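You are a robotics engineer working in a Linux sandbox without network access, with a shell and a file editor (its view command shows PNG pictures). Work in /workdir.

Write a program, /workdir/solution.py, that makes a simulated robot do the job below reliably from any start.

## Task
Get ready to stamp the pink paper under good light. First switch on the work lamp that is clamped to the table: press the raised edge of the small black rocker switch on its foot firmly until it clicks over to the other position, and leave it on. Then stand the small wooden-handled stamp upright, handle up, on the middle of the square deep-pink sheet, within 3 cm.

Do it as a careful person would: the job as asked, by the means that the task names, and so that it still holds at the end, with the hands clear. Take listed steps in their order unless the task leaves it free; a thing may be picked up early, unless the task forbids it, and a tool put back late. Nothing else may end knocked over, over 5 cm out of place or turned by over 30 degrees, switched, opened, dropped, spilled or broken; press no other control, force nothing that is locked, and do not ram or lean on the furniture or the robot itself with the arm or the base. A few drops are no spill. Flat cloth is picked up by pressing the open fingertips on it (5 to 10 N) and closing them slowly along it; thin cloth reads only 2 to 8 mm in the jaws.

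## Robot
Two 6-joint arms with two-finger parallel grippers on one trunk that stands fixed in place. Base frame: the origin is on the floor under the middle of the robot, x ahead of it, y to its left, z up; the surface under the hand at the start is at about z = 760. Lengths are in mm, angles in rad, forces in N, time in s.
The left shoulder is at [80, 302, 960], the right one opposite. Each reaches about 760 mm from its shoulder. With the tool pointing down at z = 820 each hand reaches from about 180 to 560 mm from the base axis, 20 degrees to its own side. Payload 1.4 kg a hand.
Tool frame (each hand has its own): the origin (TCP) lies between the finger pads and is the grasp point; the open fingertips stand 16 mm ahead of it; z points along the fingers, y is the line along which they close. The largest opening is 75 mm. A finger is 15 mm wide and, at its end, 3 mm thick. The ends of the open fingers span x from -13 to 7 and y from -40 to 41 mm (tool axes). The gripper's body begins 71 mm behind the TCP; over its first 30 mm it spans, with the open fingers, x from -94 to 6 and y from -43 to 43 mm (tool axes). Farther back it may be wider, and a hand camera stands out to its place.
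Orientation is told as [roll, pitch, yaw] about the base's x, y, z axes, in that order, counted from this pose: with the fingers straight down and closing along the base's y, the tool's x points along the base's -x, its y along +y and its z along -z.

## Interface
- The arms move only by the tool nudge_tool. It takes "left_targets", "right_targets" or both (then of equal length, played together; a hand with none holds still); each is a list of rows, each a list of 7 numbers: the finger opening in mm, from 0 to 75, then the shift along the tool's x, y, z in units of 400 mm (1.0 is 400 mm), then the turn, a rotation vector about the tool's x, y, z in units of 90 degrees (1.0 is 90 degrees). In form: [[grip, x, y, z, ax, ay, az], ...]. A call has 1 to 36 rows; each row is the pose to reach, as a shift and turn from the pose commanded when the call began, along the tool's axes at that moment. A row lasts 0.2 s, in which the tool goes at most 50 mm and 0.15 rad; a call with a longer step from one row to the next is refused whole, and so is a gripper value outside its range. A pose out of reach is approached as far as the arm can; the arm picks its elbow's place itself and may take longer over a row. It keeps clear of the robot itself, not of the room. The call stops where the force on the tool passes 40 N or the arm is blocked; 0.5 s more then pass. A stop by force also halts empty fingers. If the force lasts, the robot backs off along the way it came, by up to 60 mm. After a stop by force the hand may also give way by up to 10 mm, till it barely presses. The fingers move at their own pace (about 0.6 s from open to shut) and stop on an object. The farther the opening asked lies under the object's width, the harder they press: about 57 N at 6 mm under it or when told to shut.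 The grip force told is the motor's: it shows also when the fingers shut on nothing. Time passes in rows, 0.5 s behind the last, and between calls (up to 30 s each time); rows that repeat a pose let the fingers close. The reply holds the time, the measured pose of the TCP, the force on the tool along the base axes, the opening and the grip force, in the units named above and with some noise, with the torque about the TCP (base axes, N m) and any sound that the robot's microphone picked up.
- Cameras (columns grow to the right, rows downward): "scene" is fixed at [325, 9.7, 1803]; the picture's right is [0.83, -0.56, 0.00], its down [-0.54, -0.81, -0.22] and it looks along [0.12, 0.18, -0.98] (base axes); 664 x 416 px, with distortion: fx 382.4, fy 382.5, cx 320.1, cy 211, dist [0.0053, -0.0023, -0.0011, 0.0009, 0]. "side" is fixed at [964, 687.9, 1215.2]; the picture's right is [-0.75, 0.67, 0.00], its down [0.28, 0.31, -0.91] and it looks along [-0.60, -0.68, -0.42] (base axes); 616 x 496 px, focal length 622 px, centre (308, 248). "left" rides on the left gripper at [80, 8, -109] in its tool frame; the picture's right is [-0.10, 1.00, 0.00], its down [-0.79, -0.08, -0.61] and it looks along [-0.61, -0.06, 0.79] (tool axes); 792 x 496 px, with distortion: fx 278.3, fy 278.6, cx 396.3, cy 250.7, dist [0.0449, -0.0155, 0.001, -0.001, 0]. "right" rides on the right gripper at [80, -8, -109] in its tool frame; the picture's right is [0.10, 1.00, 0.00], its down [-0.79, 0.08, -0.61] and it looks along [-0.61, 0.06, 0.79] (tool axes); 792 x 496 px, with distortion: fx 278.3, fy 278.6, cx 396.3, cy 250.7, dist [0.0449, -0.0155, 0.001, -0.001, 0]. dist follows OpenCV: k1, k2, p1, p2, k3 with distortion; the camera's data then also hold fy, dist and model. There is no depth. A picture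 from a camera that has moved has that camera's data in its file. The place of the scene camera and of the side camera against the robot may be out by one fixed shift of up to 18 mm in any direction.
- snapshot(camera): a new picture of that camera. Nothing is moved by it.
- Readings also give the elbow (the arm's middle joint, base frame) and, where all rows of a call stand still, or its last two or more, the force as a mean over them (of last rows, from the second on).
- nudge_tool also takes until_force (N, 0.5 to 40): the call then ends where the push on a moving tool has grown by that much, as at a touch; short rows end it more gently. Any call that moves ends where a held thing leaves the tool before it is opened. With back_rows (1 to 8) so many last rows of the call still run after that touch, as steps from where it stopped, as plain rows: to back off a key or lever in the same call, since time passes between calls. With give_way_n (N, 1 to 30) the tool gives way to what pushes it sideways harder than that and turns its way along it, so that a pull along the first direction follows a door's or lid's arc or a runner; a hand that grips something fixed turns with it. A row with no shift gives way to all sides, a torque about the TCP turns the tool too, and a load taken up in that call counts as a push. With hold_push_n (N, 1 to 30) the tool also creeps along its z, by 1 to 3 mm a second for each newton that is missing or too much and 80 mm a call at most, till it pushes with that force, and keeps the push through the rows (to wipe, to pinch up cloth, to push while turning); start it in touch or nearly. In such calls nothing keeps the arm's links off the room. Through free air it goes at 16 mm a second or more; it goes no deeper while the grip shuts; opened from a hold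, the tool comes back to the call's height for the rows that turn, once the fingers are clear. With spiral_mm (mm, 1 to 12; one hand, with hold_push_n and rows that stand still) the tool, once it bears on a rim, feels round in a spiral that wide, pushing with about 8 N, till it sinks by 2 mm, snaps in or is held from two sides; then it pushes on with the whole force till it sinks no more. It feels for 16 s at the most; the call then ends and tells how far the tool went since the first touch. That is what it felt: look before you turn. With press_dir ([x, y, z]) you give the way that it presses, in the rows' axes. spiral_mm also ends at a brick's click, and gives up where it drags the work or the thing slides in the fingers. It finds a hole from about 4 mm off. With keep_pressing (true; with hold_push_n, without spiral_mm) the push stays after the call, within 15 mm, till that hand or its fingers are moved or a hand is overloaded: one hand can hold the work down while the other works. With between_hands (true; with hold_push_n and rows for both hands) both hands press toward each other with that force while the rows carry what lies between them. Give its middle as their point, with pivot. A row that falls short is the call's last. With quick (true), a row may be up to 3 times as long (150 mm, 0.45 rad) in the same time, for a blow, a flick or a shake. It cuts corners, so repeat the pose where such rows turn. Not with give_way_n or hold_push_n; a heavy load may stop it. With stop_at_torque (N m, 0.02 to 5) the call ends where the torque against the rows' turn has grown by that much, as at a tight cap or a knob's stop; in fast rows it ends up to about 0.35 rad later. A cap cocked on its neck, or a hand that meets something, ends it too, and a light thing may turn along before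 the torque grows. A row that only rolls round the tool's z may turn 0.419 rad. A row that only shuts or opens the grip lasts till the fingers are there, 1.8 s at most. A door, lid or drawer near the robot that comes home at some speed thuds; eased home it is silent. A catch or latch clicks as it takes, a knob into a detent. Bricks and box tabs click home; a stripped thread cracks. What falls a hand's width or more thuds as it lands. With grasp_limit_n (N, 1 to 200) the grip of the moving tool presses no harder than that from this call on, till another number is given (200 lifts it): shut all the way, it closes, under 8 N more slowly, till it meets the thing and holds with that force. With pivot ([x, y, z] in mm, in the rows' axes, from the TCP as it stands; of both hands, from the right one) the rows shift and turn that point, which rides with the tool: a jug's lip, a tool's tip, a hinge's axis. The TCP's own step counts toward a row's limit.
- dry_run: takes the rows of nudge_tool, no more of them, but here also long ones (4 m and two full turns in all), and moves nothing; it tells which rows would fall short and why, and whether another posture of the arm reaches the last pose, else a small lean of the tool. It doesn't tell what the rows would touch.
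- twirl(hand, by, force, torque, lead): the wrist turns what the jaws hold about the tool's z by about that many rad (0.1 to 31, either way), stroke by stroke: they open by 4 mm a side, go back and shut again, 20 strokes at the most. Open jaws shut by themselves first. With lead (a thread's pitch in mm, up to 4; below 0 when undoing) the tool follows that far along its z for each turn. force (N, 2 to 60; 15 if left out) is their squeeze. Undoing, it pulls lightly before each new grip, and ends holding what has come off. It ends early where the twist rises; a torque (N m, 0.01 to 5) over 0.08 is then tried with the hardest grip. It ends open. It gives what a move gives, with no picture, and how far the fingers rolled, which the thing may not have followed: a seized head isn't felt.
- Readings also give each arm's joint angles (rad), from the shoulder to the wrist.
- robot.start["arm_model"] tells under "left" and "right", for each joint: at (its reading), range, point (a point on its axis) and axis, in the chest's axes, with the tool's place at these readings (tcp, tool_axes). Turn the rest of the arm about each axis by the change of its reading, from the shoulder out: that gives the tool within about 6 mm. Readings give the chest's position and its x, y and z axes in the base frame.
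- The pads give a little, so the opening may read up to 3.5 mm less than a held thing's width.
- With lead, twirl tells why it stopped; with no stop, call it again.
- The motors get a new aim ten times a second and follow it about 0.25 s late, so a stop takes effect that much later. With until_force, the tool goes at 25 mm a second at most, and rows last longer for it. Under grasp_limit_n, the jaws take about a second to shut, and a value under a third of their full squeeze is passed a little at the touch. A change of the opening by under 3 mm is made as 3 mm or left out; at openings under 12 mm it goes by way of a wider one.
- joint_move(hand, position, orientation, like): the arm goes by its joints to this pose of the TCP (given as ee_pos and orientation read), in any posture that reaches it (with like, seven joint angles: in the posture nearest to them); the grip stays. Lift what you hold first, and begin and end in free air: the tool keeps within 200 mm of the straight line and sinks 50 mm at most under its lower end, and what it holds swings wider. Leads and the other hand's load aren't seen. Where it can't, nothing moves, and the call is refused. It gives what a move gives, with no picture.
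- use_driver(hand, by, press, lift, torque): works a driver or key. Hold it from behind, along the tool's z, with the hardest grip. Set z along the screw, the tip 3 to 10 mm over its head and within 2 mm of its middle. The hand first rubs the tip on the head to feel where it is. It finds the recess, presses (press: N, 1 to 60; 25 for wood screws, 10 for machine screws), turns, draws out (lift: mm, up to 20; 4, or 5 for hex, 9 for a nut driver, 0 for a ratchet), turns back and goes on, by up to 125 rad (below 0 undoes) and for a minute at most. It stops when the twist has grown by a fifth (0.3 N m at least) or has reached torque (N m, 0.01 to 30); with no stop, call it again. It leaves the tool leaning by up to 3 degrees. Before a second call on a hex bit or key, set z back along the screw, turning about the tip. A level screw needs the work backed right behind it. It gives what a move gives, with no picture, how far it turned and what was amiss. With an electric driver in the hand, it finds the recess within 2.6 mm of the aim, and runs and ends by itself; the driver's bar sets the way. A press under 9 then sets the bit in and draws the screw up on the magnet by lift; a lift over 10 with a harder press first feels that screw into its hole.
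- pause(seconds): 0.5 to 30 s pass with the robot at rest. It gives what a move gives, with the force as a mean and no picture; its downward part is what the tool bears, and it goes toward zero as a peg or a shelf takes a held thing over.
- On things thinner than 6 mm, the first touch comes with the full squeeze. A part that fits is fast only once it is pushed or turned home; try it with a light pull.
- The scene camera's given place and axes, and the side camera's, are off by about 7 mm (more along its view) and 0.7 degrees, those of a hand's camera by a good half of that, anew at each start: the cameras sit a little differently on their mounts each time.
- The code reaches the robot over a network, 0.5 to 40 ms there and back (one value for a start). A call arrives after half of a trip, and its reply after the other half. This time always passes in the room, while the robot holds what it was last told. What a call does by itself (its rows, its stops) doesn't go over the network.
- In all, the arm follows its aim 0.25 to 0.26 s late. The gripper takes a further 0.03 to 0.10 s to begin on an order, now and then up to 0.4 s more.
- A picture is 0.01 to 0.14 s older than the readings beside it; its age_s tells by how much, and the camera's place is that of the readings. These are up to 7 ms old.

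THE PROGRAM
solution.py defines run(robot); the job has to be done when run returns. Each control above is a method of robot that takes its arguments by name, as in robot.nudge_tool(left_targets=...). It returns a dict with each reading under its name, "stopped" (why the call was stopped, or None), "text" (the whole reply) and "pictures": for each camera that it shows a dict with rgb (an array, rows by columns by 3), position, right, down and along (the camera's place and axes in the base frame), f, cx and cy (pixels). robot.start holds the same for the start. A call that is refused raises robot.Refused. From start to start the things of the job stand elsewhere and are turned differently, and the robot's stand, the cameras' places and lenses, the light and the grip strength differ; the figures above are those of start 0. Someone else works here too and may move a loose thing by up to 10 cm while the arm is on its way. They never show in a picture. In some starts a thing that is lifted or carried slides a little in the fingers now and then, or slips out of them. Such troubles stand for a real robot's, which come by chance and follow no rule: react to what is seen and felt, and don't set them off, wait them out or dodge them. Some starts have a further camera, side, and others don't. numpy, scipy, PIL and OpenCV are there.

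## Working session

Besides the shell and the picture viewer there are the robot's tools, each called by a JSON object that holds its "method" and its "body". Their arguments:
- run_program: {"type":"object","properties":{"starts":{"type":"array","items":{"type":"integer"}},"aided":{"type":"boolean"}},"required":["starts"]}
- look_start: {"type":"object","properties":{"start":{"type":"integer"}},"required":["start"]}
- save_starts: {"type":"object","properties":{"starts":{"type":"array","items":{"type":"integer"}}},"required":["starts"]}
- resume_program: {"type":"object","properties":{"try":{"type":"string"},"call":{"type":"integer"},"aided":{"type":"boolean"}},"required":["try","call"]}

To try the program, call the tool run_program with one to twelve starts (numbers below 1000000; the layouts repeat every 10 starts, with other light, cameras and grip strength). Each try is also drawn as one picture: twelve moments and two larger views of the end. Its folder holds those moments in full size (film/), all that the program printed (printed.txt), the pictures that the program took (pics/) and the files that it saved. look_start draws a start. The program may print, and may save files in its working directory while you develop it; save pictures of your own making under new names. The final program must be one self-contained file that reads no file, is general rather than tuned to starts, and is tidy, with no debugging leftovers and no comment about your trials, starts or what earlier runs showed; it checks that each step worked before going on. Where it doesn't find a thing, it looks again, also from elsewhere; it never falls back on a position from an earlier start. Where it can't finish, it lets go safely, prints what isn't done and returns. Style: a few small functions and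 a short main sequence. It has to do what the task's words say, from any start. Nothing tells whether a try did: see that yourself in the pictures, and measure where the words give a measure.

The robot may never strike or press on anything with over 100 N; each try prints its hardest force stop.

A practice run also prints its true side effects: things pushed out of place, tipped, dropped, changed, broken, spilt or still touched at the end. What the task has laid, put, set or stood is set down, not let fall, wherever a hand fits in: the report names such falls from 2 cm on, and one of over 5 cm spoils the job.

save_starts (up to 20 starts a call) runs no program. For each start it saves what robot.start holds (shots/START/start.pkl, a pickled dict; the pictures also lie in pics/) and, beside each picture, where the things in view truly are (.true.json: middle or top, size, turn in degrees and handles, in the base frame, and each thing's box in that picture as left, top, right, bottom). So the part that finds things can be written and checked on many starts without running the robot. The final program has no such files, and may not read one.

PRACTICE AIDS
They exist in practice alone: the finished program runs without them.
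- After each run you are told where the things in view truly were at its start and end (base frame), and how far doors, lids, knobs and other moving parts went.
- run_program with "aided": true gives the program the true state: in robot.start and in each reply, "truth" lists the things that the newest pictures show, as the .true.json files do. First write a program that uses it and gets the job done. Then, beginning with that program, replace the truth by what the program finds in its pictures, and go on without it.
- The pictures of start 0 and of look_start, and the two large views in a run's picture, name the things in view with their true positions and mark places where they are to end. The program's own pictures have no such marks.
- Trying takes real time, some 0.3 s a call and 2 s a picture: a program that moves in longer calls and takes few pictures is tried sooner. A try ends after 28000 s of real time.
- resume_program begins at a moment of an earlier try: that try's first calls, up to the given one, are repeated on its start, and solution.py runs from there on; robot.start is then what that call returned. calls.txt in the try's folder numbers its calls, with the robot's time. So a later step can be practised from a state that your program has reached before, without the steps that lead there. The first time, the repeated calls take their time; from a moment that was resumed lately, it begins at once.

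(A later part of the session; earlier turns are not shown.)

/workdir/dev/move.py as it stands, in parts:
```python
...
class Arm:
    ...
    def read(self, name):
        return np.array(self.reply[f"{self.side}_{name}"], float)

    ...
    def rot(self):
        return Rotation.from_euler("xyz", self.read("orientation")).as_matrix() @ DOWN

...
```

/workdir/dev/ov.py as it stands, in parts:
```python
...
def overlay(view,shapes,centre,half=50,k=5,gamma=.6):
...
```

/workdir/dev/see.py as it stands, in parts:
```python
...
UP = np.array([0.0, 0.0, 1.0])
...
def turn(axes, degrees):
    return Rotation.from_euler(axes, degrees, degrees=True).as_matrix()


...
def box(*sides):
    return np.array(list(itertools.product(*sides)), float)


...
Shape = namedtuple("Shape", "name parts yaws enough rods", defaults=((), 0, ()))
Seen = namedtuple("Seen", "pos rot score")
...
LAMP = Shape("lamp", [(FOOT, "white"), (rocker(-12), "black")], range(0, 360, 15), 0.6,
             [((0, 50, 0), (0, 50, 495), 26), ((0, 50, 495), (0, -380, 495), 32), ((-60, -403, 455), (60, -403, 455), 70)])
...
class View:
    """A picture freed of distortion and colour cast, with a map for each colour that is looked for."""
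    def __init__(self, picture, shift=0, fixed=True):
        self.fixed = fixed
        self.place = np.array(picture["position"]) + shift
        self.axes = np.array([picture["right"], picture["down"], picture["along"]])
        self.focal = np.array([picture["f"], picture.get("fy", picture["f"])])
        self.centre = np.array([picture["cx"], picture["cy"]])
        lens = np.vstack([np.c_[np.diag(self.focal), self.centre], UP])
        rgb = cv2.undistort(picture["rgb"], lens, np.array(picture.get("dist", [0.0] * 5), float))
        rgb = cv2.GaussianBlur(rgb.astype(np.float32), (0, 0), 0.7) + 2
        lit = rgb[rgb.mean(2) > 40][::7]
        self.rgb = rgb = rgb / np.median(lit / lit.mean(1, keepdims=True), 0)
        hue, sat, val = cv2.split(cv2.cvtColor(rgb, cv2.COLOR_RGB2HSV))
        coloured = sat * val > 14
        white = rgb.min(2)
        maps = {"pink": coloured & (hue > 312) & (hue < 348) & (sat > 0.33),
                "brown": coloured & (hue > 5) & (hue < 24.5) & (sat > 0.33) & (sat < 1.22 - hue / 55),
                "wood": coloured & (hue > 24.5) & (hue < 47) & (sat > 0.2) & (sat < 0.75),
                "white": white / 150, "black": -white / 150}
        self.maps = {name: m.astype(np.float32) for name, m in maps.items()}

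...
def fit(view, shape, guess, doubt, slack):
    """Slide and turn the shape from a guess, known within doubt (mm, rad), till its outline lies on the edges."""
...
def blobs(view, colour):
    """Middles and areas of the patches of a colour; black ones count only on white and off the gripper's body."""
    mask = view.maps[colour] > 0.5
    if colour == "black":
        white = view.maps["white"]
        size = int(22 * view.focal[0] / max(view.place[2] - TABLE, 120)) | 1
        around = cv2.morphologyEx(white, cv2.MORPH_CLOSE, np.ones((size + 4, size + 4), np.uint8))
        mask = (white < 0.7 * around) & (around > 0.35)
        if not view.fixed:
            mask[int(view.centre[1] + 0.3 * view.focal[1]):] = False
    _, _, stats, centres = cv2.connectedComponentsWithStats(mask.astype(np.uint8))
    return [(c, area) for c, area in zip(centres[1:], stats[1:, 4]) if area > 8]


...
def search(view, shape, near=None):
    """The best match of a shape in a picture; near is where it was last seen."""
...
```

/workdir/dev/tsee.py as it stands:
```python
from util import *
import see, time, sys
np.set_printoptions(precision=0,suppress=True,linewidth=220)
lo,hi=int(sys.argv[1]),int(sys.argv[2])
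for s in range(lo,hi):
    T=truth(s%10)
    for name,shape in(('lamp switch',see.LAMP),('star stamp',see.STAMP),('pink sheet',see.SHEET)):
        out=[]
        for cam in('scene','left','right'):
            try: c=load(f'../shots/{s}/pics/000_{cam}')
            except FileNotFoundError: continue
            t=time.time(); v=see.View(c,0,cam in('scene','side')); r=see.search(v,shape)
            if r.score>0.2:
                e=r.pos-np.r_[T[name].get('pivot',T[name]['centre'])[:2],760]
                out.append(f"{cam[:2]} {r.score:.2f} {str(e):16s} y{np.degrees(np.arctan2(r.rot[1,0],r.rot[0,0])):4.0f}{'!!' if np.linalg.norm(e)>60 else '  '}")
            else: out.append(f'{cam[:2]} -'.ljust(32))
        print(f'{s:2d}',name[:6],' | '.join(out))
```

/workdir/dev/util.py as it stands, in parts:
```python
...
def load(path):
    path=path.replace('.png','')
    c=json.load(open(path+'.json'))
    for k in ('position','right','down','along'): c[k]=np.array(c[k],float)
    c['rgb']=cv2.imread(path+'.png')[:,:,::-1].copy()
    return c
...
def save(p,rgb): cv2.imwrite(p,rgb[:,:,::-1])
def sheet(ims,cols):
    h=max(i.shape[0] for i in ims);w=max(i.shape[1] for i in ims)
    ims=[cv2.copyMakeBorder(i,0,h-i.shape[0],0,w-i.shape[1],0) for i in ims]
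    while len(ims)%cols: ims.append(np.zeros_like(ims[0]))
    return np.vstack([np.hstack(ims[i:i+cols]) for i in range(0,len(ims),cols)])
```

{"method": "run_program", "body": {"starts": [1,0], "aided": true}}

```text
start 1: the program crashed; ended at 53 s after 44 calls; force stops 0; side effects: none; picture: runs/004_start1/film.png
truly, at the start (base frame, mm): lamp switch middle [485.0, 211.0, 785.0], turned to -12.0 degrees (shut -12.0, open 12.0); star stamp middle [394.0, -110.0, 791.0], turned -32.0 degrees; pink sheet middle [620.0, 60.0, 760.0], its own corners [[540.0, 127.0, 760.0], [553.0, -20.0, 760.0], [700.0, -7.0, 760.0], [687.0, 140.0, 760.0]], 100% lying open; green paper offcut middle [435.0, -275.0, 761.0], its own corners [[415.0, -246.0, 761.0], [445.0, -309.0, 762.0], [455.0, -304.0, 762.0], [426.0, -241.0, 761.0]], 100% lying open; pink paper offcut middle [485.0, -265.0, 761.0], its own corners [[491.0, -237.0, 761.0], [463.0, -284.0, 761.0], [480.0, -294.0, 761.0], [507.0, -246.0, 761.0]], 100% lying open; purple paper offcut middle [545.0, -288.0, 761.0], its own corners [[521.0, -289.0, 761.0], [563.0, -304.0, 762.0], [569.0, -287.0, 762.0], [527.0, -272.0, 761.0]], 100% lying open; pink woven strip middle [475.0, -135.0, 760.0], its own corners [[454.0, -55.0, 760.0], [471.0, -217.0, 760.0], [496.0, -214.0, 760.0], [479.0, -53.0, 760.0]], 100% lying open; orange woven strip middle [505.0, -132.0, 761.0], its own corners [[484.0, -50.0, 761.0], [501.0, -215.0, 761.0], [526.0, -213.0, 761.0], [509.0, -48.0, 761.0]], 100% lying open; woven paper mat middle [520.0, -130.0, 761.0], its own corners [[428.0, -64.0, 760.0], [443.0, -213.0, 760.0], [612.0, -196.0, 760.0], [597.0, -46.0, 760.0]], 100% lying open; purple woven strip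 middle [535.0, -128.0, 761.0], its own corners [[514.0, -49.0, 760.0], [531.0, -210.0, 760.0], [556.0, -208.0, 760.0], [539.0, -47.0, 760.0]], 100% lying open; white woven strip middle [565.0, -125.0, 761.0], its own corners [[544.0, -44.0, 761.0], [561.0, -209.0, 761.0], [586.0, -206.0, 760.0], [568.0, -41.0, 760.0]], 100% lying open; artificial rose posy middle [656.0, -360.0, 781.0], turned -90.0 degrees; folded white sheet middle [514.0, -562.0, 762.0], its own corners [[567.0, -449.0, 760.0], [607.0, -652.0, 760.0], [606.0, -654.0, 761.0], [563.0, -448.0, 761.0]], 52% lying open; lamp head middle [484.0, -193.0, 1208.0], turned to 0.0 degrees (shut 0.0, open 45.0); lamp arm middle [485.0, 72.0, 1253.0], turned to 0.0 degrees (shut 0.0, open 60.0); eraser middle [725.0, -480.0, 766.0], turned -110.0 degrees
truly, at the end (base frame, mm): lamp switch middle [485.0, 209.0, 785.0], turned to 12.0 degrees (shut -12.0, open 12.0); star stamp middle [394.0, -110.0, 791.0], turned -32.0 degrees; pink sheet middle [620.0, 60.0, 760.0], its own corners [[540.0, 127.0, 760.0], [553.0, -20.0, 760.0], [700.0, -7.0, 760.0], [687.0, 140.0, 760.0]], 100% lying open; pink woven strip middle [475.0, -135.0, 760.0], its own corners [[454.0, -55.0, 760.0], [471.0, -217.0, 760.0], [496.0, -214.0, 760.0], [479.0, -53.0, 760.0]], 100% lying open; orange woven strip middle [505.0, -132.0, 761.0], its own corners [[484.0, -50.0, 761.0], [501.0, -215.0, 761.0], [526.0, -213.0, 761.0], [509.0, -48.0, 761.0]], 100% lying open; woven paper mat middle [520.0, -130.0, 761.0], its own corners [[428.0, -64.0, 760.0], [443.0, -213.0, 760.0], [612.0, -196.0, 760.0], [597.0, -46.0, 760.0]], 100% lying open; purple woven strip middle [535.0, -128.0, 761.0], its own corners [[514.0, -49.0, 760.0],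 [531.0, -210.0, 760.0], [556.0, -208.0, 760.0], [539.0, -47.0, 760.0]], 100% lying open; white woven strip middle [565.0, -125.0, 761.0], its own corners [[544.0, -44.0, 761.0], [561.0, -209.0, 761.0], [586.0, -206.0, 760.0], [568.0, -41.0, 760.0]], 100% lying open; green paper offcut middle [435.0, -275.0, 761.0], its own corners [[415.0, -246.0, 761.0], [445.0, -309.0, 762.0], [455.0, -304.0, 762.0], [426.0, -241.0, 761.0]], 100% lying open; pink paper offcut middle [485.0, -265.0, 761.0], its own corners [[491.0, -237.0, 761.0], [463.0, -284.0, 761.0], [480.0, -294.0, 761.0], [507.0, -246.0, 761.0]], 100% lying open; purple paper offcut middle [545.0, -288.0, 761.0], its own corners [[521.0, -289.0, 761.0], [563.0, -304.0, 762.0], [569.0, -287.0, 762.0], [527.0, -272.0, 761.0]], 100% lying open; folded white sheet middle [514.0, -562.0, 762.0], its own corners [[567.0, -449.0, 760.0], [607.0, -652.0, 760.0], [606.0, -654.0, 761.0], [563.0, -448.0, 761.0]], 52% lying open; yellow sheet middle [750.0, -140.0, 760.0], its own corners [[684.0, -30.0, 760.0], [669.0, -240.0, 760.0], [816.0, -250.0, 760.0], [831.0, -40.0, 760.0]], 100% lying open; artificial rose posy middle [656.0, -360.0, 781.0], turned -90.0 degrees; lamp head middle [484.0, -193.0, 1208.0], turned to 0.0 degrees (shut 0.0, open 45.0)
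truly, parts that move: lamp switch turns from -12 (shut) to 12 (open) degrees: -12 at the start, -12 to 12 on the way, 12 at the end; lamp head turns from 0 (shut) to 45 (open) degrees: 0 at the start, 0 to 0 on the way, 0 at the end; lamp arm turns from 0 (shut) to 60 (open) degrees: 0 at the start, 0 to 0 on the way, 0 at the end
8] w 0.0  t=33.6
  move l [480.6 186.  837.2] err [ 0.7  2.5 -1. ] [0.1 0.2 0.4] F [-1.1  0.9 -1. ] w 0.0  t=34.7
switch: clicked True lit 0.83 unlit 0.8 [12.0]
 travel left legs 2 here/there 29.93 98.1
  move l [283.9 177.1 873.1] err [ 2.2 -1.1  1.8] [-0.1 -0.1 -0.1] F [ 3.7 -1.5 -0.2] w 0.0  t=38.2
  move l [286.6 405.7 910. ] err [-1.7 -0.9 -0.3] [ 0.5 -0.4  0. ] F [-3.2 -2.  -1.2] w 0.0  t=40.7
found stamp True [ 391.6 -112.8  760. ] 0.57
found pink sheet True [618.1  53.3 763.2] 0.95
plan carry left 1 0 57.2 [ -0.  -39.  -51.2] [  0.  -39.  -23.8]
  move l [367.9 -83.1 869.9] err [-0.6  1.8  8.6] [-0.9  0.1  0.5] F [-2.2  3.6 -0.3] w 75.0  t=45.3
see stamp [ 388.4 -115.1  756.3] [ 2.5  2.6 56.1] 0.87
   miss [  0.5  -3.7 -12.3]
  move l [ 381.6 -102.2  826.2] err [0.5 1.2 1.6] [-0.  -0.  -0.3] F [-2.6  2.9  1.3] w 75.0  t=46.9
see stamp [ 392.8 -114.5  757.6] [ -1.7   3.4 -34.7] 0.86
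   miss [ 4.1 -1.7 -0.3]
  move l [ 386.2 -102.7  827.5] err [-0.4 -1.9 -0.3] [-0.3 -0.3 -0.3] F [-2.1  4.1  0. ] w 75.0  t=48.4
see stamp [ 393.1 -113.5  757.7] [ -1.9   4.1 -34.4] 0.87
   miss [1.3 2.7 0.3]
  move l [ 387.1 -101.9  827.5] err [-0.4 -1.7 -0.2] [ 0.2 -0.1 -0.1] F [-3.8  3.9  0.1] w 75.0  t=49.8
see stamp [ 392.9 -111.9  758.4] [ 3.9  2.4 56.1] 0.87
   miss [0.3 3.9 1. ]
  move l [387.  -99.7 828.3] err [-0.8 -1.3 -3.8] [0.2 0.1 0. ] F [ 0.4 -2.5 -0.7] w 75.0  t=51.3
see stamp [ 395.1 -112.3  758.2] [ -1.9   3.8 -34.5] 0.86
   miss [2.7 0.5 3.6]
  move l [ 388.9 -100.5  828.1] err [-0.9  2.7 -4.1] [0.6 0.2 0.2] F [-0.7  1.4 -0.9] w 75.0  t=52.7
see stamp [ 394.9 -112.5  758.3] [ -1.7   4.2 -34.5] 0.86
   miss [ 0.9 -3.3  4.1]
Traceback (most recent call last):
  File "solution.py", line 587, in run
    stand_stamp(robot, arms)
    ~~~~~~~~~~~^^^^^^^^^^^^^
  File "solution.py", line 558, in stand_stamp
    height = pick_up(arm, stamp, take)
  File "solution.py", line 507, in pick_up
    close_in(arm, STAMP, stamp, KNOB, rot, [60 * UP + 60 * back, 20 * UP + 25 * back, np.zeros(3)])
    ~~~~~~~~^^^^^^^^^^^^^^^^^^^^^^^^^^^^^^^^^^^^^^^^^^^^^^^^^^^^^^^^^^^^^^^^^^^^^^^^^^^^^^^^^^^^^^^
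  File "solution.py", line 437, in close_in
    raise Failed(f"the hand does not settle at the {shape.name}")
<run_path>.Failed: the hand does not settle at the stamp

start 0: the program crashed; ended at 17 s after 11 calls; force stops 0; side effects: none; picture: runs/004_start0/film.png
truly, at the start (base frame, mm): lamp switch middle [635.0, 361.0, 785.0], turned to -12.0 degrees (shut -12.0, open 12.0); star stamp middle [389.0, 64.0, 791.0], turned 9.0 degrees; pink sheet middle [770.0, 210.0, 760.0], its own corners [[690.0, 277.0, 760.0], [703.0, 130.0, 760.0], [850.0, 143.0, 760.0], [837.0, 290.0, 760.0]], 100% lying open; green paper offcut middle [585.0, -125.0, 761.0], its own corners [[565.0, -96.0, 761.0], [595.0, -159.0, 762.0], [605.0, -154.0, 762.0], [576.0, -91.0, 761.0]], 100% lying open; folded white sheet middle [664.0, -412.0, 762.0], its own corners [[717.0, -299.0, 760.0], [757.0, -502.0, 760.0], [756.0, -504.0, 761.0], [713.0, -298.0, 761.0]], 52% lying open; pink paper offcut middle [635.0, -115.0, 761.0], its own corners [[641.0, -87.0, 761.0], [613.0, -134.0, 761.0], [630.0, -144.0, 761.0], [657.0, -96.0, 761.0]], 100% lying open; purple paper offcut middle [695.0, -138.0, 761.0], its own corners [[671.0, -139.0, 761.0], [713.0, -154.0, 762.0], [719.0, -137.0, 762.0], [677.0, -122.0, 761.0]], 100% lying open; lamp arm middle [635.0, 222.0, 1253.0], turned to 0.0 degrees (shut 0.0, open 60.0); pink woven strip middle [625.0, 15.0, 760.0], its own corners [[604.0, 95.0, 760.0], [621.0, -67.0, 760.0], [646.0, -64.0, 760.0], [629.0, 97.0, 760.0]], 100% lying open; artificial rose posy middle [806.0, -210.0, 781.0], turned -90.0 degrees; orange woven strip middle [655.0, 18.0, 761.0], its own corners [[634.0, 100.0, 761.0], [651.0, -65.0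, 761.0], [676.0, -63.0, 761.0], [659.0, 102.0, 761.0]], 100% lying open; woven paper mat middle [670.0, 20.0, 761.0], its own corners [[578.0, 86.0, 760.0], [593.0, -63.0, 760.0], [762.0, -46.0, 760.0], [747.0, 104.0, 760.0]], 100% lying open; red mechanical pencil middle [704.0, -587.0, 764.0], turned 114.0 degrees
truly, at the end (base frame, mm): lamp switch middle [635.0, 361.0, 785.0], turned to -12.0 degrees (shut -12.0, open 12.0); star stamp middle [389.0, 64.0, 791.0], turned 9.0 degrees; pink sheet middle [770.0, 210.0, 760.0], its own corners [[690.0, 277.0, 760.0], [703.0, 130.0, 760.0], [850.0, 143.0, 760.0], [837.0, 290.0, 760.0]], 100% lying open; middle table drawer middle [470.0, -400.0, 660.0], slid to 0.0 (shut 0.0, open 320.0); woven paper mat middle [670.0, 20.0, 761.0], its own corners [[578.0, 86.0, 760.0], [593.0, -63.0, 760.0], [762.0, -46.0, 760.0], [747.0, 104.0, 760.0]], 100% lying open; orange woven strip middle [655.0, 18.0, 761.0], its own corners [[634.0, 100.0, 761.0], [651.0, -65.0, 761.0], [676.0, -63.0, 761.0], [659.0, 102.0, 761.0]], 100% lying open; purple woven strip middle [685.0, 22.0, 761.0], its own corners [[664.0, 101.0, 760.0], [681.0, -60.0, 760.0], [706.0, -58.0, 760.0], [689.0, 103.0, 760.0]], 100% lying open; pink woven strip middle [625.0, 15.0, 760.0], its own corners [[604.0, 95.0, 760.0], [621.0, -67.0, 760.0], [646.0, -64.0, 760.0], [629.0, 97.0, 760.0]], 100% lying open; white woven strip middle [715.0, 25.0, 761.0], its own corners [[694.0, 106.0, 761.0], [711.0, -59.0, 761.0], [736.0, -56.0, 760.0], [718.0, 109.0, 760.0]], 100% lying open; work lamp cord middle [967.0, 368.0, 777.0]; folded white sheet middle [664.0, -412.0, 762.0], its own corners [[717.0, -299.0, 760.0], [757.0, -502.0, 760.0], [756.0, -504.0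, 761.0], [713.0, -298.0, 761.0]], 52% lying open; green paper offcut middle [585.0, -125.0, 761.0], its own corners [[565.0, -96.0, 761.0], [595.0, -159.0, 762.0], [605.0, -154.0, 762.0], [576.0, -91.0, 761.0]], 100% lying open; yellow sheet middle [900.0, 10.0, 760.0], its own corners [[834.0, 120.0, 760.0], [819.0, -90.0, 760.0], [966.0, -100.0, 760.0], [981.0, 110.0, 760.0]], 100% lying open
truly, parts that move: lamp switch turns from -12 (shut) to 12 (open) degrees: -12 at the start, -12 to -12 on the way, -12 at the end; lamp arm turns from 0 (shut) to 60 (open) degrees: 0 at the start, 0 to 0 on the way, 0 at the end; left table drawer slides from 0 (shut) to 320 (open) mm: -0 at the start, -0 to -0 on the way, -0 at the end; lamp head turns from 0 (shut) to 45 (open) degrees: 0 at the start, 0 to 0 on the way, 0 at the end; middle table drawer slides from 0 (shut) to 320 (open) mm: 0 at the start, 0 to 0 on the way, 0 at the end
found lamp True [629.5 357.4 761.8] 0.79
found stamp True [384.9  63.4 762.7] 0.59
  move l [286.6 405.7 910. ] err [ 2.3 -0.2  3.3] [ 0.3 -0.6 -0.3] F [-0.3 -0.4  2.1] w 74.9  t=2.7
  move r [ 286.6 -405.7  910. ] err [ 2.4 -0.1 -1.2] [-0.4 -0.1 -0.2] F [ 3.3 -0.5  0.2] w 74.9  t=4.9
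found lamp True [629.5 357.5 761.5] 0.8
plan press left 0.0 30.0 20.0 65.0 (array([20.8]), array([46.6]))
  move l [359.1 160.5 950. ] err [-1.   0.6  0.7] [-0.7  0.6  0.4] F [0.2 0.5 2.4] w 74.9  t=9.5
fingers left [-5.5  2.3  0.2] 0.56
  move l [621.3 295.3 864.5] err [ 1.7 -1.5  1.6] [ 0.1 -0.8 -0.7] F [-8.   0.7 -1.5] w 0.0  t=12.7
see lamp [639.4 367.4 764.8] [ 5.5 -1.3 -1.3] 0.62
   miss [7.1 7.8 0.2]
  move l [630.4 336.6 841.3] err [-0.7  3.1  1.4] [0.3 0.2 0.8] F [-6.4  0.4  0.3] w 0.0  t=14.8
see lamp [638.1 364.2 761.9] [ 4.  -2.  -2.5] 0.65
   miss [-1.4 -5.  -4. ]
  move l [628.5 349.7 817.7] err [ 2.1 -1.9  0.6] [ 0.1 -0.1  0. ] F [-3.4 -0.2  3.4] w 0.0  t=16.5
see lamp [639.6 363.2 761.1] [ 4.  -2.5 -2.4] 0.58
Traceback (most recent call last):
  File "solution.py", line 586, in run
    switch_on(robot, arms)
    ~~~~~~~~~^^^^^^^^^^^^^
  File "solution.py", line 460, in switch_on
    lamp = close_in(arm, LAMP, lamp, point, rot, stages)
  File "solution.py", line 428, in close_in
    raise Failed(f"the {shape.name} is not where it was seen")
<run_path>.Failed: the lamp is not where it was seen
```

```bash
cd /workdir; sed -n 1,36p runs/004_start1/printed.txt | cut -c1-170; ls runs/004_start0/pics runs/004_start0; cd dev; python3 -c "
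from util import *
import glob
f=sorted(glob.glob('../runs/004_start0/pics/*_left.png'))[1:]+sorted(glob.glob('../runs/004_start1/pics/*_left.png'))[-6::5]
save('/tmp/a.png',sheet([load(x)['rgb'] for x in f],2))"
```

```text
found lamp True [486.6 204.8 762.7] 0.87
found stamp True [ 391.3 -112.7  760.9] 0.71
  move l [286.6 405.7 910. ] err [1.3 0.2 3.5] [ 0.5 -0.6 -0.1] F [ 0.1 -0.7  0.8] w 75.0  t=3.1
  move r [ 286.6 -405.7  910. ] err [ 1.3 -1.8 -1.5] [-0.2  0.1  0. ] F [ 3.3 -1.7  0.6] w 75.0  t=5.2
found lamp True [486.7 204.9 762.5] 0.88
plan press left 0.0 5.0 20.0 65.0 (array([18.3]), array([43.1]))
  move l [359.1 160.5 950. ] err [-0.4  0.4  0.6] [-0.9  0.7  0.6] F [-0.9  1.5  1.5] w 75.0  t=9.8
fingers left [ 1.9  0.4 -2.3] 0.58
  move l [484.4 142.6 867.4] err [-1.6 -2.5  1.8] [ 0.1 -0.5 -1.2] F [-7.9  2.5 -1.4] w 0.0  t=13.2
see lamp [476.5 211.2 753.3] [-0.9  2.1  2. ] 0.85
   miss [ -6.4   9.9 -10.7]
  move l [477.  184.9 833.5] err [-1.6  0.8 -9.5] [0.5 0.9 0.5] F [ 9.5 -4.9 -1.6] w 0.0  t=15.2
see lamp [480.2 211.8 755.7] [-1.   1.5  2.1] 0.75
   miss [ 4.9 -0.1 11.9]
  move l [480.3 185.6 835.9] err [-0.4  0.6 -0.3] [ 0.1 -0.2 -0. ] F [ 4.8 -2.9 -0.8] w 0.0  t=16.8
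see lamp [479.8 211.7 756. ] [-1.1  1.2  1.9] 0.84
   miss [-0.4 -0.6  0.6]
  move l [479.8 200.6 815.2] err [1.6 0.1 3.2] [-0.   0.   0.1] F [ 4.9 -3.1 -0.8] w 0.0  t=18.5
see lamp [480.9 211.9 756.9] [-1.4  1.2  1.7] 0.75
   miss [-0.6  0.3 -2.2]
  move l [481.4 200.7 815.4] err [ 0.3 -0.3  2.1] [-0.1 -0.2 -0.1] F [ 3.5 -1.4  0. ] w 0.0  t=20.1
  move l [481.5 200.6 814.5] err [0.9 0.1 0.6] [-0.  -0.1  0. ] F [ 2.4 -0.9 -0.1] w 0.0  t=21.2
  move l [481.7 200.7 812.1] err [0.1 0.1 0.5] [-0.1 -0.1 -0. ] F [ 3.9 -0.9 -0.2] w 0.0  t=22.4
  move l [481.5 200.7 809.6] err [0.5 0.1 1.4] [-0.  -0.1  0. ] F [ 4.4 -2.6  0.3] w 0.0  t=23.5
  move l [481.6 200.7 808. ] err [-0.2 -0.   0.4] [-0.1 -0.1 -0. ] F [ 2.1 -0.8  0.6] w 0.0  t=24.6
  move l [481.4 200.7 805.4] err [ 1.6 -0.7  2.3] [-0.1 -0.3  0.1] F [ 1.3 -1.4  0.9] w 0.0  t=25.7
  move l [481.9 200.5 804.7] err [-0.4  0.4 -0.4] [ 0.   0.2 -0.1] F [ 1.5 -1.6  1.3] w 0.0  t=26.8
  move l [481.4 200.8 801.3] err [ 0.1 -0.1  2.9] [-0.  -0.1  0. ] F [ 3.5 -1.6  3.5] w 0.0  t=27.9
  move l [481.4 200.7 801.2] err [0.2 0.2 2.8] [0. 0. 0.] F [ 5.6 -3.1  3.4] w 0.0  t=29.1
  move l [481.5 200.8 801. ] err [0.1 0.  2.8] [-0.   0.  -0.1] F [ 2.3 -1.9  4.2] w 0.0  t=30.2
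  move l [481.5 200.7 798.8] err [ 1.5 -1.7  1. ] [-0.2 -0.4 -0.1] F [ 2.9 -2.3  5.5] w 0.0  t=31.3 heard=click
pressed: sunk [  1.6  -1.7 -18.6] sent [ -3.2   0.2 -35. ] click
  move l [487.8 197.1 816.2] err [ -3.3   1.4 -10.4] [0.2 0.5 0. ] F [-5.2  1.9  0.6] w 0.0  t=32.4
  move l [484.5 198.5 830.8] err [-2.6  1.2 -6.8] [ 0.2  0.8 -0. ] F [-3.   0.4 -1.8] w 0.0  t=33.6
  move l [480.6 186.  837.2] err [ 0.7  2.5 -1. ] [0.1 0.2 0.4] F [-1.1  0.9 -1. ] w 0.0  t=34.7
switch: clicked True lit 0.83 unlit 0.8 [12.0]
runs/004_start0:
calls.txt
film
film.png
pics
printed.txt
solution.py
views.jsonl

runs/004_start0/pics:
000_left.json
000_left.png
000_right.json
000_right.png
000_scene.json
000_scene.png
000_side.json
000_side.png
003_scene.json
003_scene.png
005_left.json
005_left.png
008_left.json
008_left.png
010_left.json
010_left.png
012_left.json
012_left.png
```

View /tmp/a.png

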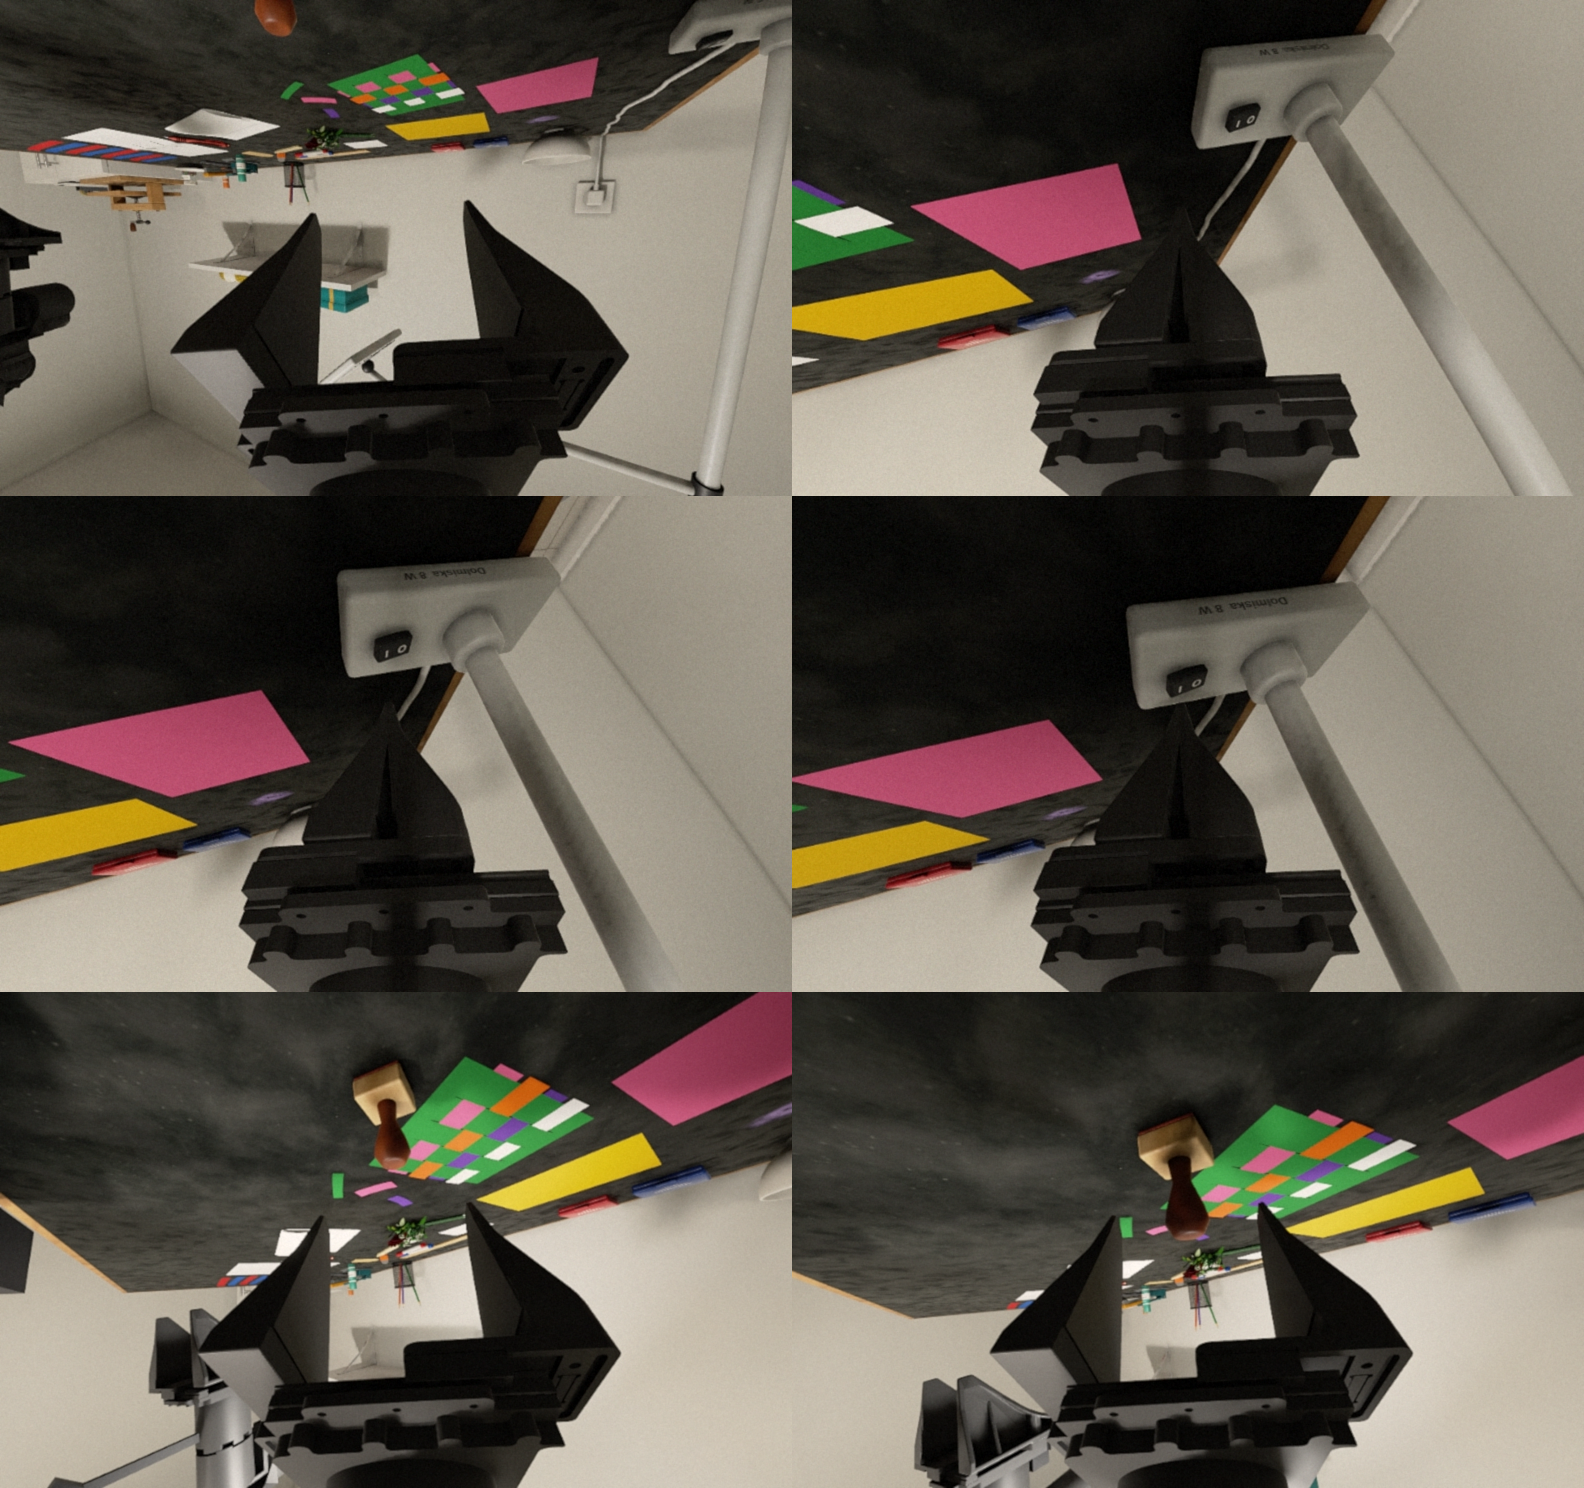

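```bash
cd /workdir/dev; cat > rv.py <<'E'
"""recorded hand views of a run"""
from ov import *
import os
def views(run):
    recs=[json.loads(l) for l in open(f'/workdir/runs/{run}/views.jsonl')]
    files=sorted(f for f in glob.glob(f'/workdir/runs/{run}/pics/*.png') if ('left' in os.path.basename(f) or 'right' in os.path.basename(f)) and not os.path.basename(f).startswith('000'))
    for f,r in zip(files,recs):
        c=load(f); r['pos']=np.array(r['pos']); r['rot']=np.array(r['rot']); r['name']=os.path.basename(f)[:-4]; r['c']=c
        r['view']=View(c,0 if r['mount'] is None else r['rot']@r['mount'],False)
        r['T']={t['name']:t for t in r['truth'] or []}
        yield r
E
python3 - <<'E'
import re
s=open('/workdir/dev/see.py').read()
s=s.replace('''white = rgb.min(2)''','''white = np.sqrt(rgb.min(2) / 150)''').replace('"white": white / 150, "black": -white / 150','"white": white, "black": -white')
s=s.replace('mask = (white < 0.7 * around) & (around > 0.35)','mask = (white < 0.83 * around) & (around > 0.5)')
open('/workdir/dev/see.py','w').write(s)
E
cat > t2.py <<'E'
from rv import *
ROCKER=Shape('r',[(box((-7,7),(-10,10),(0.5,6)),'black')])
for run in ('004_start0','004_start1'):
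    for r in views(run):
        if 'lamp switch' in r['T'] and r['mount'] and r['pos'][2]<880:
            t=r['T']['lamp switch']; near=Seen(np.r_[t['pivot'][:2],760],np.eye(3),1)
            l=search(r['view'],LAMP,near)
            if l.score<.3: continue
            out=[]
            for a in (-12,0,12):
                k=fit(r['view'],ROCKER,Seen(l.pos+l.rot@(23*UP),l.rot@turn('x',a),0),[1,1,1,.3,.02,.02],3)
                out+=[np.degrees(Rotation.from_matrix(l.rot.T@k.rot).as_rotvec()[0]),k.score]
            print(run,r['name'],t['now'],l.pos,round(l.score,2),np.array(out))
E
python3 t2.py; (python3 tsee.py 0 10 > /tmp/t0.txt & python3 tsee.py 10 20 > /tmp/t1.txt; wait); cat /tmp/t0.txt /tmp/t1.txt | grep lamp
```

```text
004_start0 008_left -12.0 [639.39 367.41 764.8 ] 0.68 [-8.56  0.81 -8.33  0.81 -8.1   0.81]
004_start0 010_left -12.0 [638.   364.21 762.03] 0.7 [-8.65  0.79 -8.31  0.79 -7.95  0.78]
004_start0 012_left -12.0 [639.44 363.26 761.19] 0.62 [-8.94  0.78 -8.69  0.78 -8.41  0.78]
004_start1 009_left -12.0 [476.13 211.59 753.68] 0.83 [-11.12   0.84 -11.15   0.84 -11.25   0.84]
004_start1 011_left -12.0 [480.19 211.79 755.73] 0.76 [-9.47  0.82 -9.49  0.82 -9.55  0.82]
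004_start1 013_left -12.0 [479.74 211.71 756.  ] 0.84 [-8.26  0.85 -8.26  0.85 -8.3   0.86]
004_start1 016_left -12.0 [480.89 211.85 756.89] 0.76 [-8.6   0.79 -8.57  0.79 -8.56  0.79]
004_start1 031_left 12.0 [480.85 211.99 757.9 ] 0.73 [1.39 0.74 1.7  0.75 1.93 0.75]
004_start1 034_left 12.0 [479.03 208.61 756.99] 0.81 [2.67 0.8  2.76 0.8  3.32 0.8 ]
 0 lamp s sc 0.80 [-6. -3.  2.]    y  -0   | le 0.69 [ -0. -15.  -7.] y  -6   | ri -                            
 1 lamp s sc 0.86 [ 2. -5.  3.]    y  -1   | le 0.85 [-12. -13.   0.] y   1   | ri 0.31 [  22. -629.    7.] y-167!!
 2 lamp s sc 0.83 [-26.   6.   0.] y   1   | le 0.84 [-1. 26. 12.]    y   5   | ri 0.41 [ 114. -733.  -25.] y  63!!
 3 lamp s sc 0.75 [ -8. -14.   1.] y  -1   | le 0.65 [  5. -13.   7.] y  -2   | ri -                            
 4 lamp s sc 0.80 [-10.  21.  -2.] y  -0   | le 0.56 [ 23.  18. -56.] y-175!! | ri 0.39 [ -42. -475.   15.] y-116!!
 5 lamp s sc 0.32 [  81. -575.   -2.] y 140!! | le 0.85 [ 6. 17. 19.]    y   2   | ri 0.80 [-16.  13. -11.] y   6  
 6 lamp s sc 0.80 [-21.  12.   1.] y  -0   | le 0.69 [-20.  25. -18.] y   3   | ri -                            
 7 lamp s sc 0.87 [-3. -6. -9.]    y  -0   | le 0.37 [-147.  200.  -15.] y  93!! | ri -                            
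 8 lamp s sc 0.86 [-2. -2.  5.]    y  -1   | le 0.81 [ 6.  8. 11.]    y   2   | ri 0.42 [ 107. -770.    4.] y 102!!
 9 lamp s sc 0.82 [-6. 15. -0.]    y   0   | le 0.82 [-13.  11. -15.] y   2   | ri 0.39 [  20. -269.  -35.] y 166!!
10 lamp s sc 0.78 [-3.  7.  0.]    y  -1   | le 0.62 [-17. -12.  17.] y  -6   | ri 0.38 [-180. -777.   42.] y-120!!
11 lamp s sc 0.69 [13.  5.  7.]    y   0   | le 0.85 [-15.  -9.   3.] y   1   | ri 0.64 [15. 26. 20.]    y  -3  
12 lamp s sc 0.81 [-4. 17.  0.]    y   0   | le 0.87 [14.  9.  1.]    y   4   | ri 0.41 [  85. -736.    1.] y  53!!
13 lamp s sc 0.75 [ 6. -3.  0.]    y   0   | le 0.62 [  2. -16.  19.] y  -1   | ri 0.30 [-372. -189.  -12.] y 165!!
14 lamp s sc 0.80 [7. 2. 7.]       y   2   | le 0.70 [-12.  28.  -7.] y  -1   | ri -                            
15 lamp s sc 0.85 [-22. -11.   2.] y   0   | le 0.84 [10. 12. 15.]    y   3   | ri 0.43 [  26. -171.   27.] y-171!!
16 lamp s sc 0.79 [3. 2. 1.]       y  -1   | le 0.41 [-333.   81.  -15.] y  74!! | ri 0.42 [-361. -143.   -4.] y 165!!
17 lamp s sc 0.88 [ -1. -10.   2.] y   1   | le 0.39 [-168.  202.  -11.] y  94!! | ri -                            
18 lamp s sc 0.83 [-12.   3.   7.] y   1   | le 0.84 [20.  6.  2.]    y   2   | ri 0.79 [-27.  43.   8.] y   5  
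19 lamp s sc 0.86 [2. 1. 5.]       y   0   | le 0.82 [-26.   9.  -1.] y   2   | ri 0.78 [  7.  -5. -19.] y   1  
```

```bash
cd /workdir/dev; cat > t2.py <<'E'
from rv import *
import sys
def rr(w,l,h): return Shape('r',[(np.vstack([box((-w,w),(-l+1,l-1),(-h+1,h-1)),box((-w+1,w-1),(-l,l),(-h+1,h-1)),box((-w+1,w-1),(-l+1,l-1),(-h,h))]),'black')])
R0=Shape('r',[(box((-7,7),(-10,10),(-2.75,2.75)),'black')])
ims=[]
for run in sys.argv[1:]:
    for r in views(run):
        if 'lamp switch' in r['T'] and r['mount'] and r['pos'][2]<880:
            t=r['T']['lamp switch']; near=Seen(np.r_[t['pivot'][:2],760],np.eye(3),1)
            l=search(r['view'],LAMP,near)
            if l.score<.3: continue
            out=[]
            for sh in (R0,rr(7,10.5,3),rr(7,10.5,3.5)):
                k=fit(r['view'],sh,Seen(l.pos+l.rot@(26*UP),l.rot,0),[3,3,3,.5,.02,.02],3)
                out+=[np.degrees(Rotation.from_matrix(l.rot.T@k.rot).as_rotvec()[0]),k.score]
            ims.append(overlay(r['view'],[(sh,k,(0,255,0))],k.pos,30,5))
            print(run,r['name'],t['now'],l.pos,round(l.score,2),np.array(out))
save('/tmp/a.png',sheet(ims,5))
E
python3 t2.py 004_start0 004_start1
```

```text
004_start0 008_left -12.0 [639.39 367.41 764.8 ] 0.68 [ -8.49   0.81  -9.58   0.81 -10.35   0.81]
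004_start0 010_left -12.0 [638.   364.21 762.03] 0.7 [-8.32  0.78 -9.95  0.8  -9.99  0.79]
004_start0 012_left -12.0 [639.44 363.26 761.19] 0.62 [-8.6   0.78 -9.14  0.8  -9.21  0.79]
004_start1 009_left -12.0 [476.13 211.59 753.68] 0.83 [-10.7    0.84 -11.63   0.85 -13.53   0.85]
004_start1 011_left -12.0 [480.19 211.79 755.73] 0.76 [ -9.51   0.82 -11.41   0.82 -12.33   0.82]
004_start1 013_left -12.0 [479.74 211.71 756.  ] 0.84 [ -8.37   0.85 -10.53   0.87 -11.69   0.86]
004_start1 016_left -12.0 [480.89 211.85 756.89] 0.76 [ -8.7    0.79 -10.66   0.81 -11.39   0.81]
004_start1 031_left 12.0 [480.85 211.99 757.9 ] 0.73 [1.4  0.74 7.14 0.76 4.75 0.76]
004_start1 034_left 12.0 [479.03 208.61 756.99] 0.81 [3.02 0.81 8.26 0.84 6.34 0.83]
```

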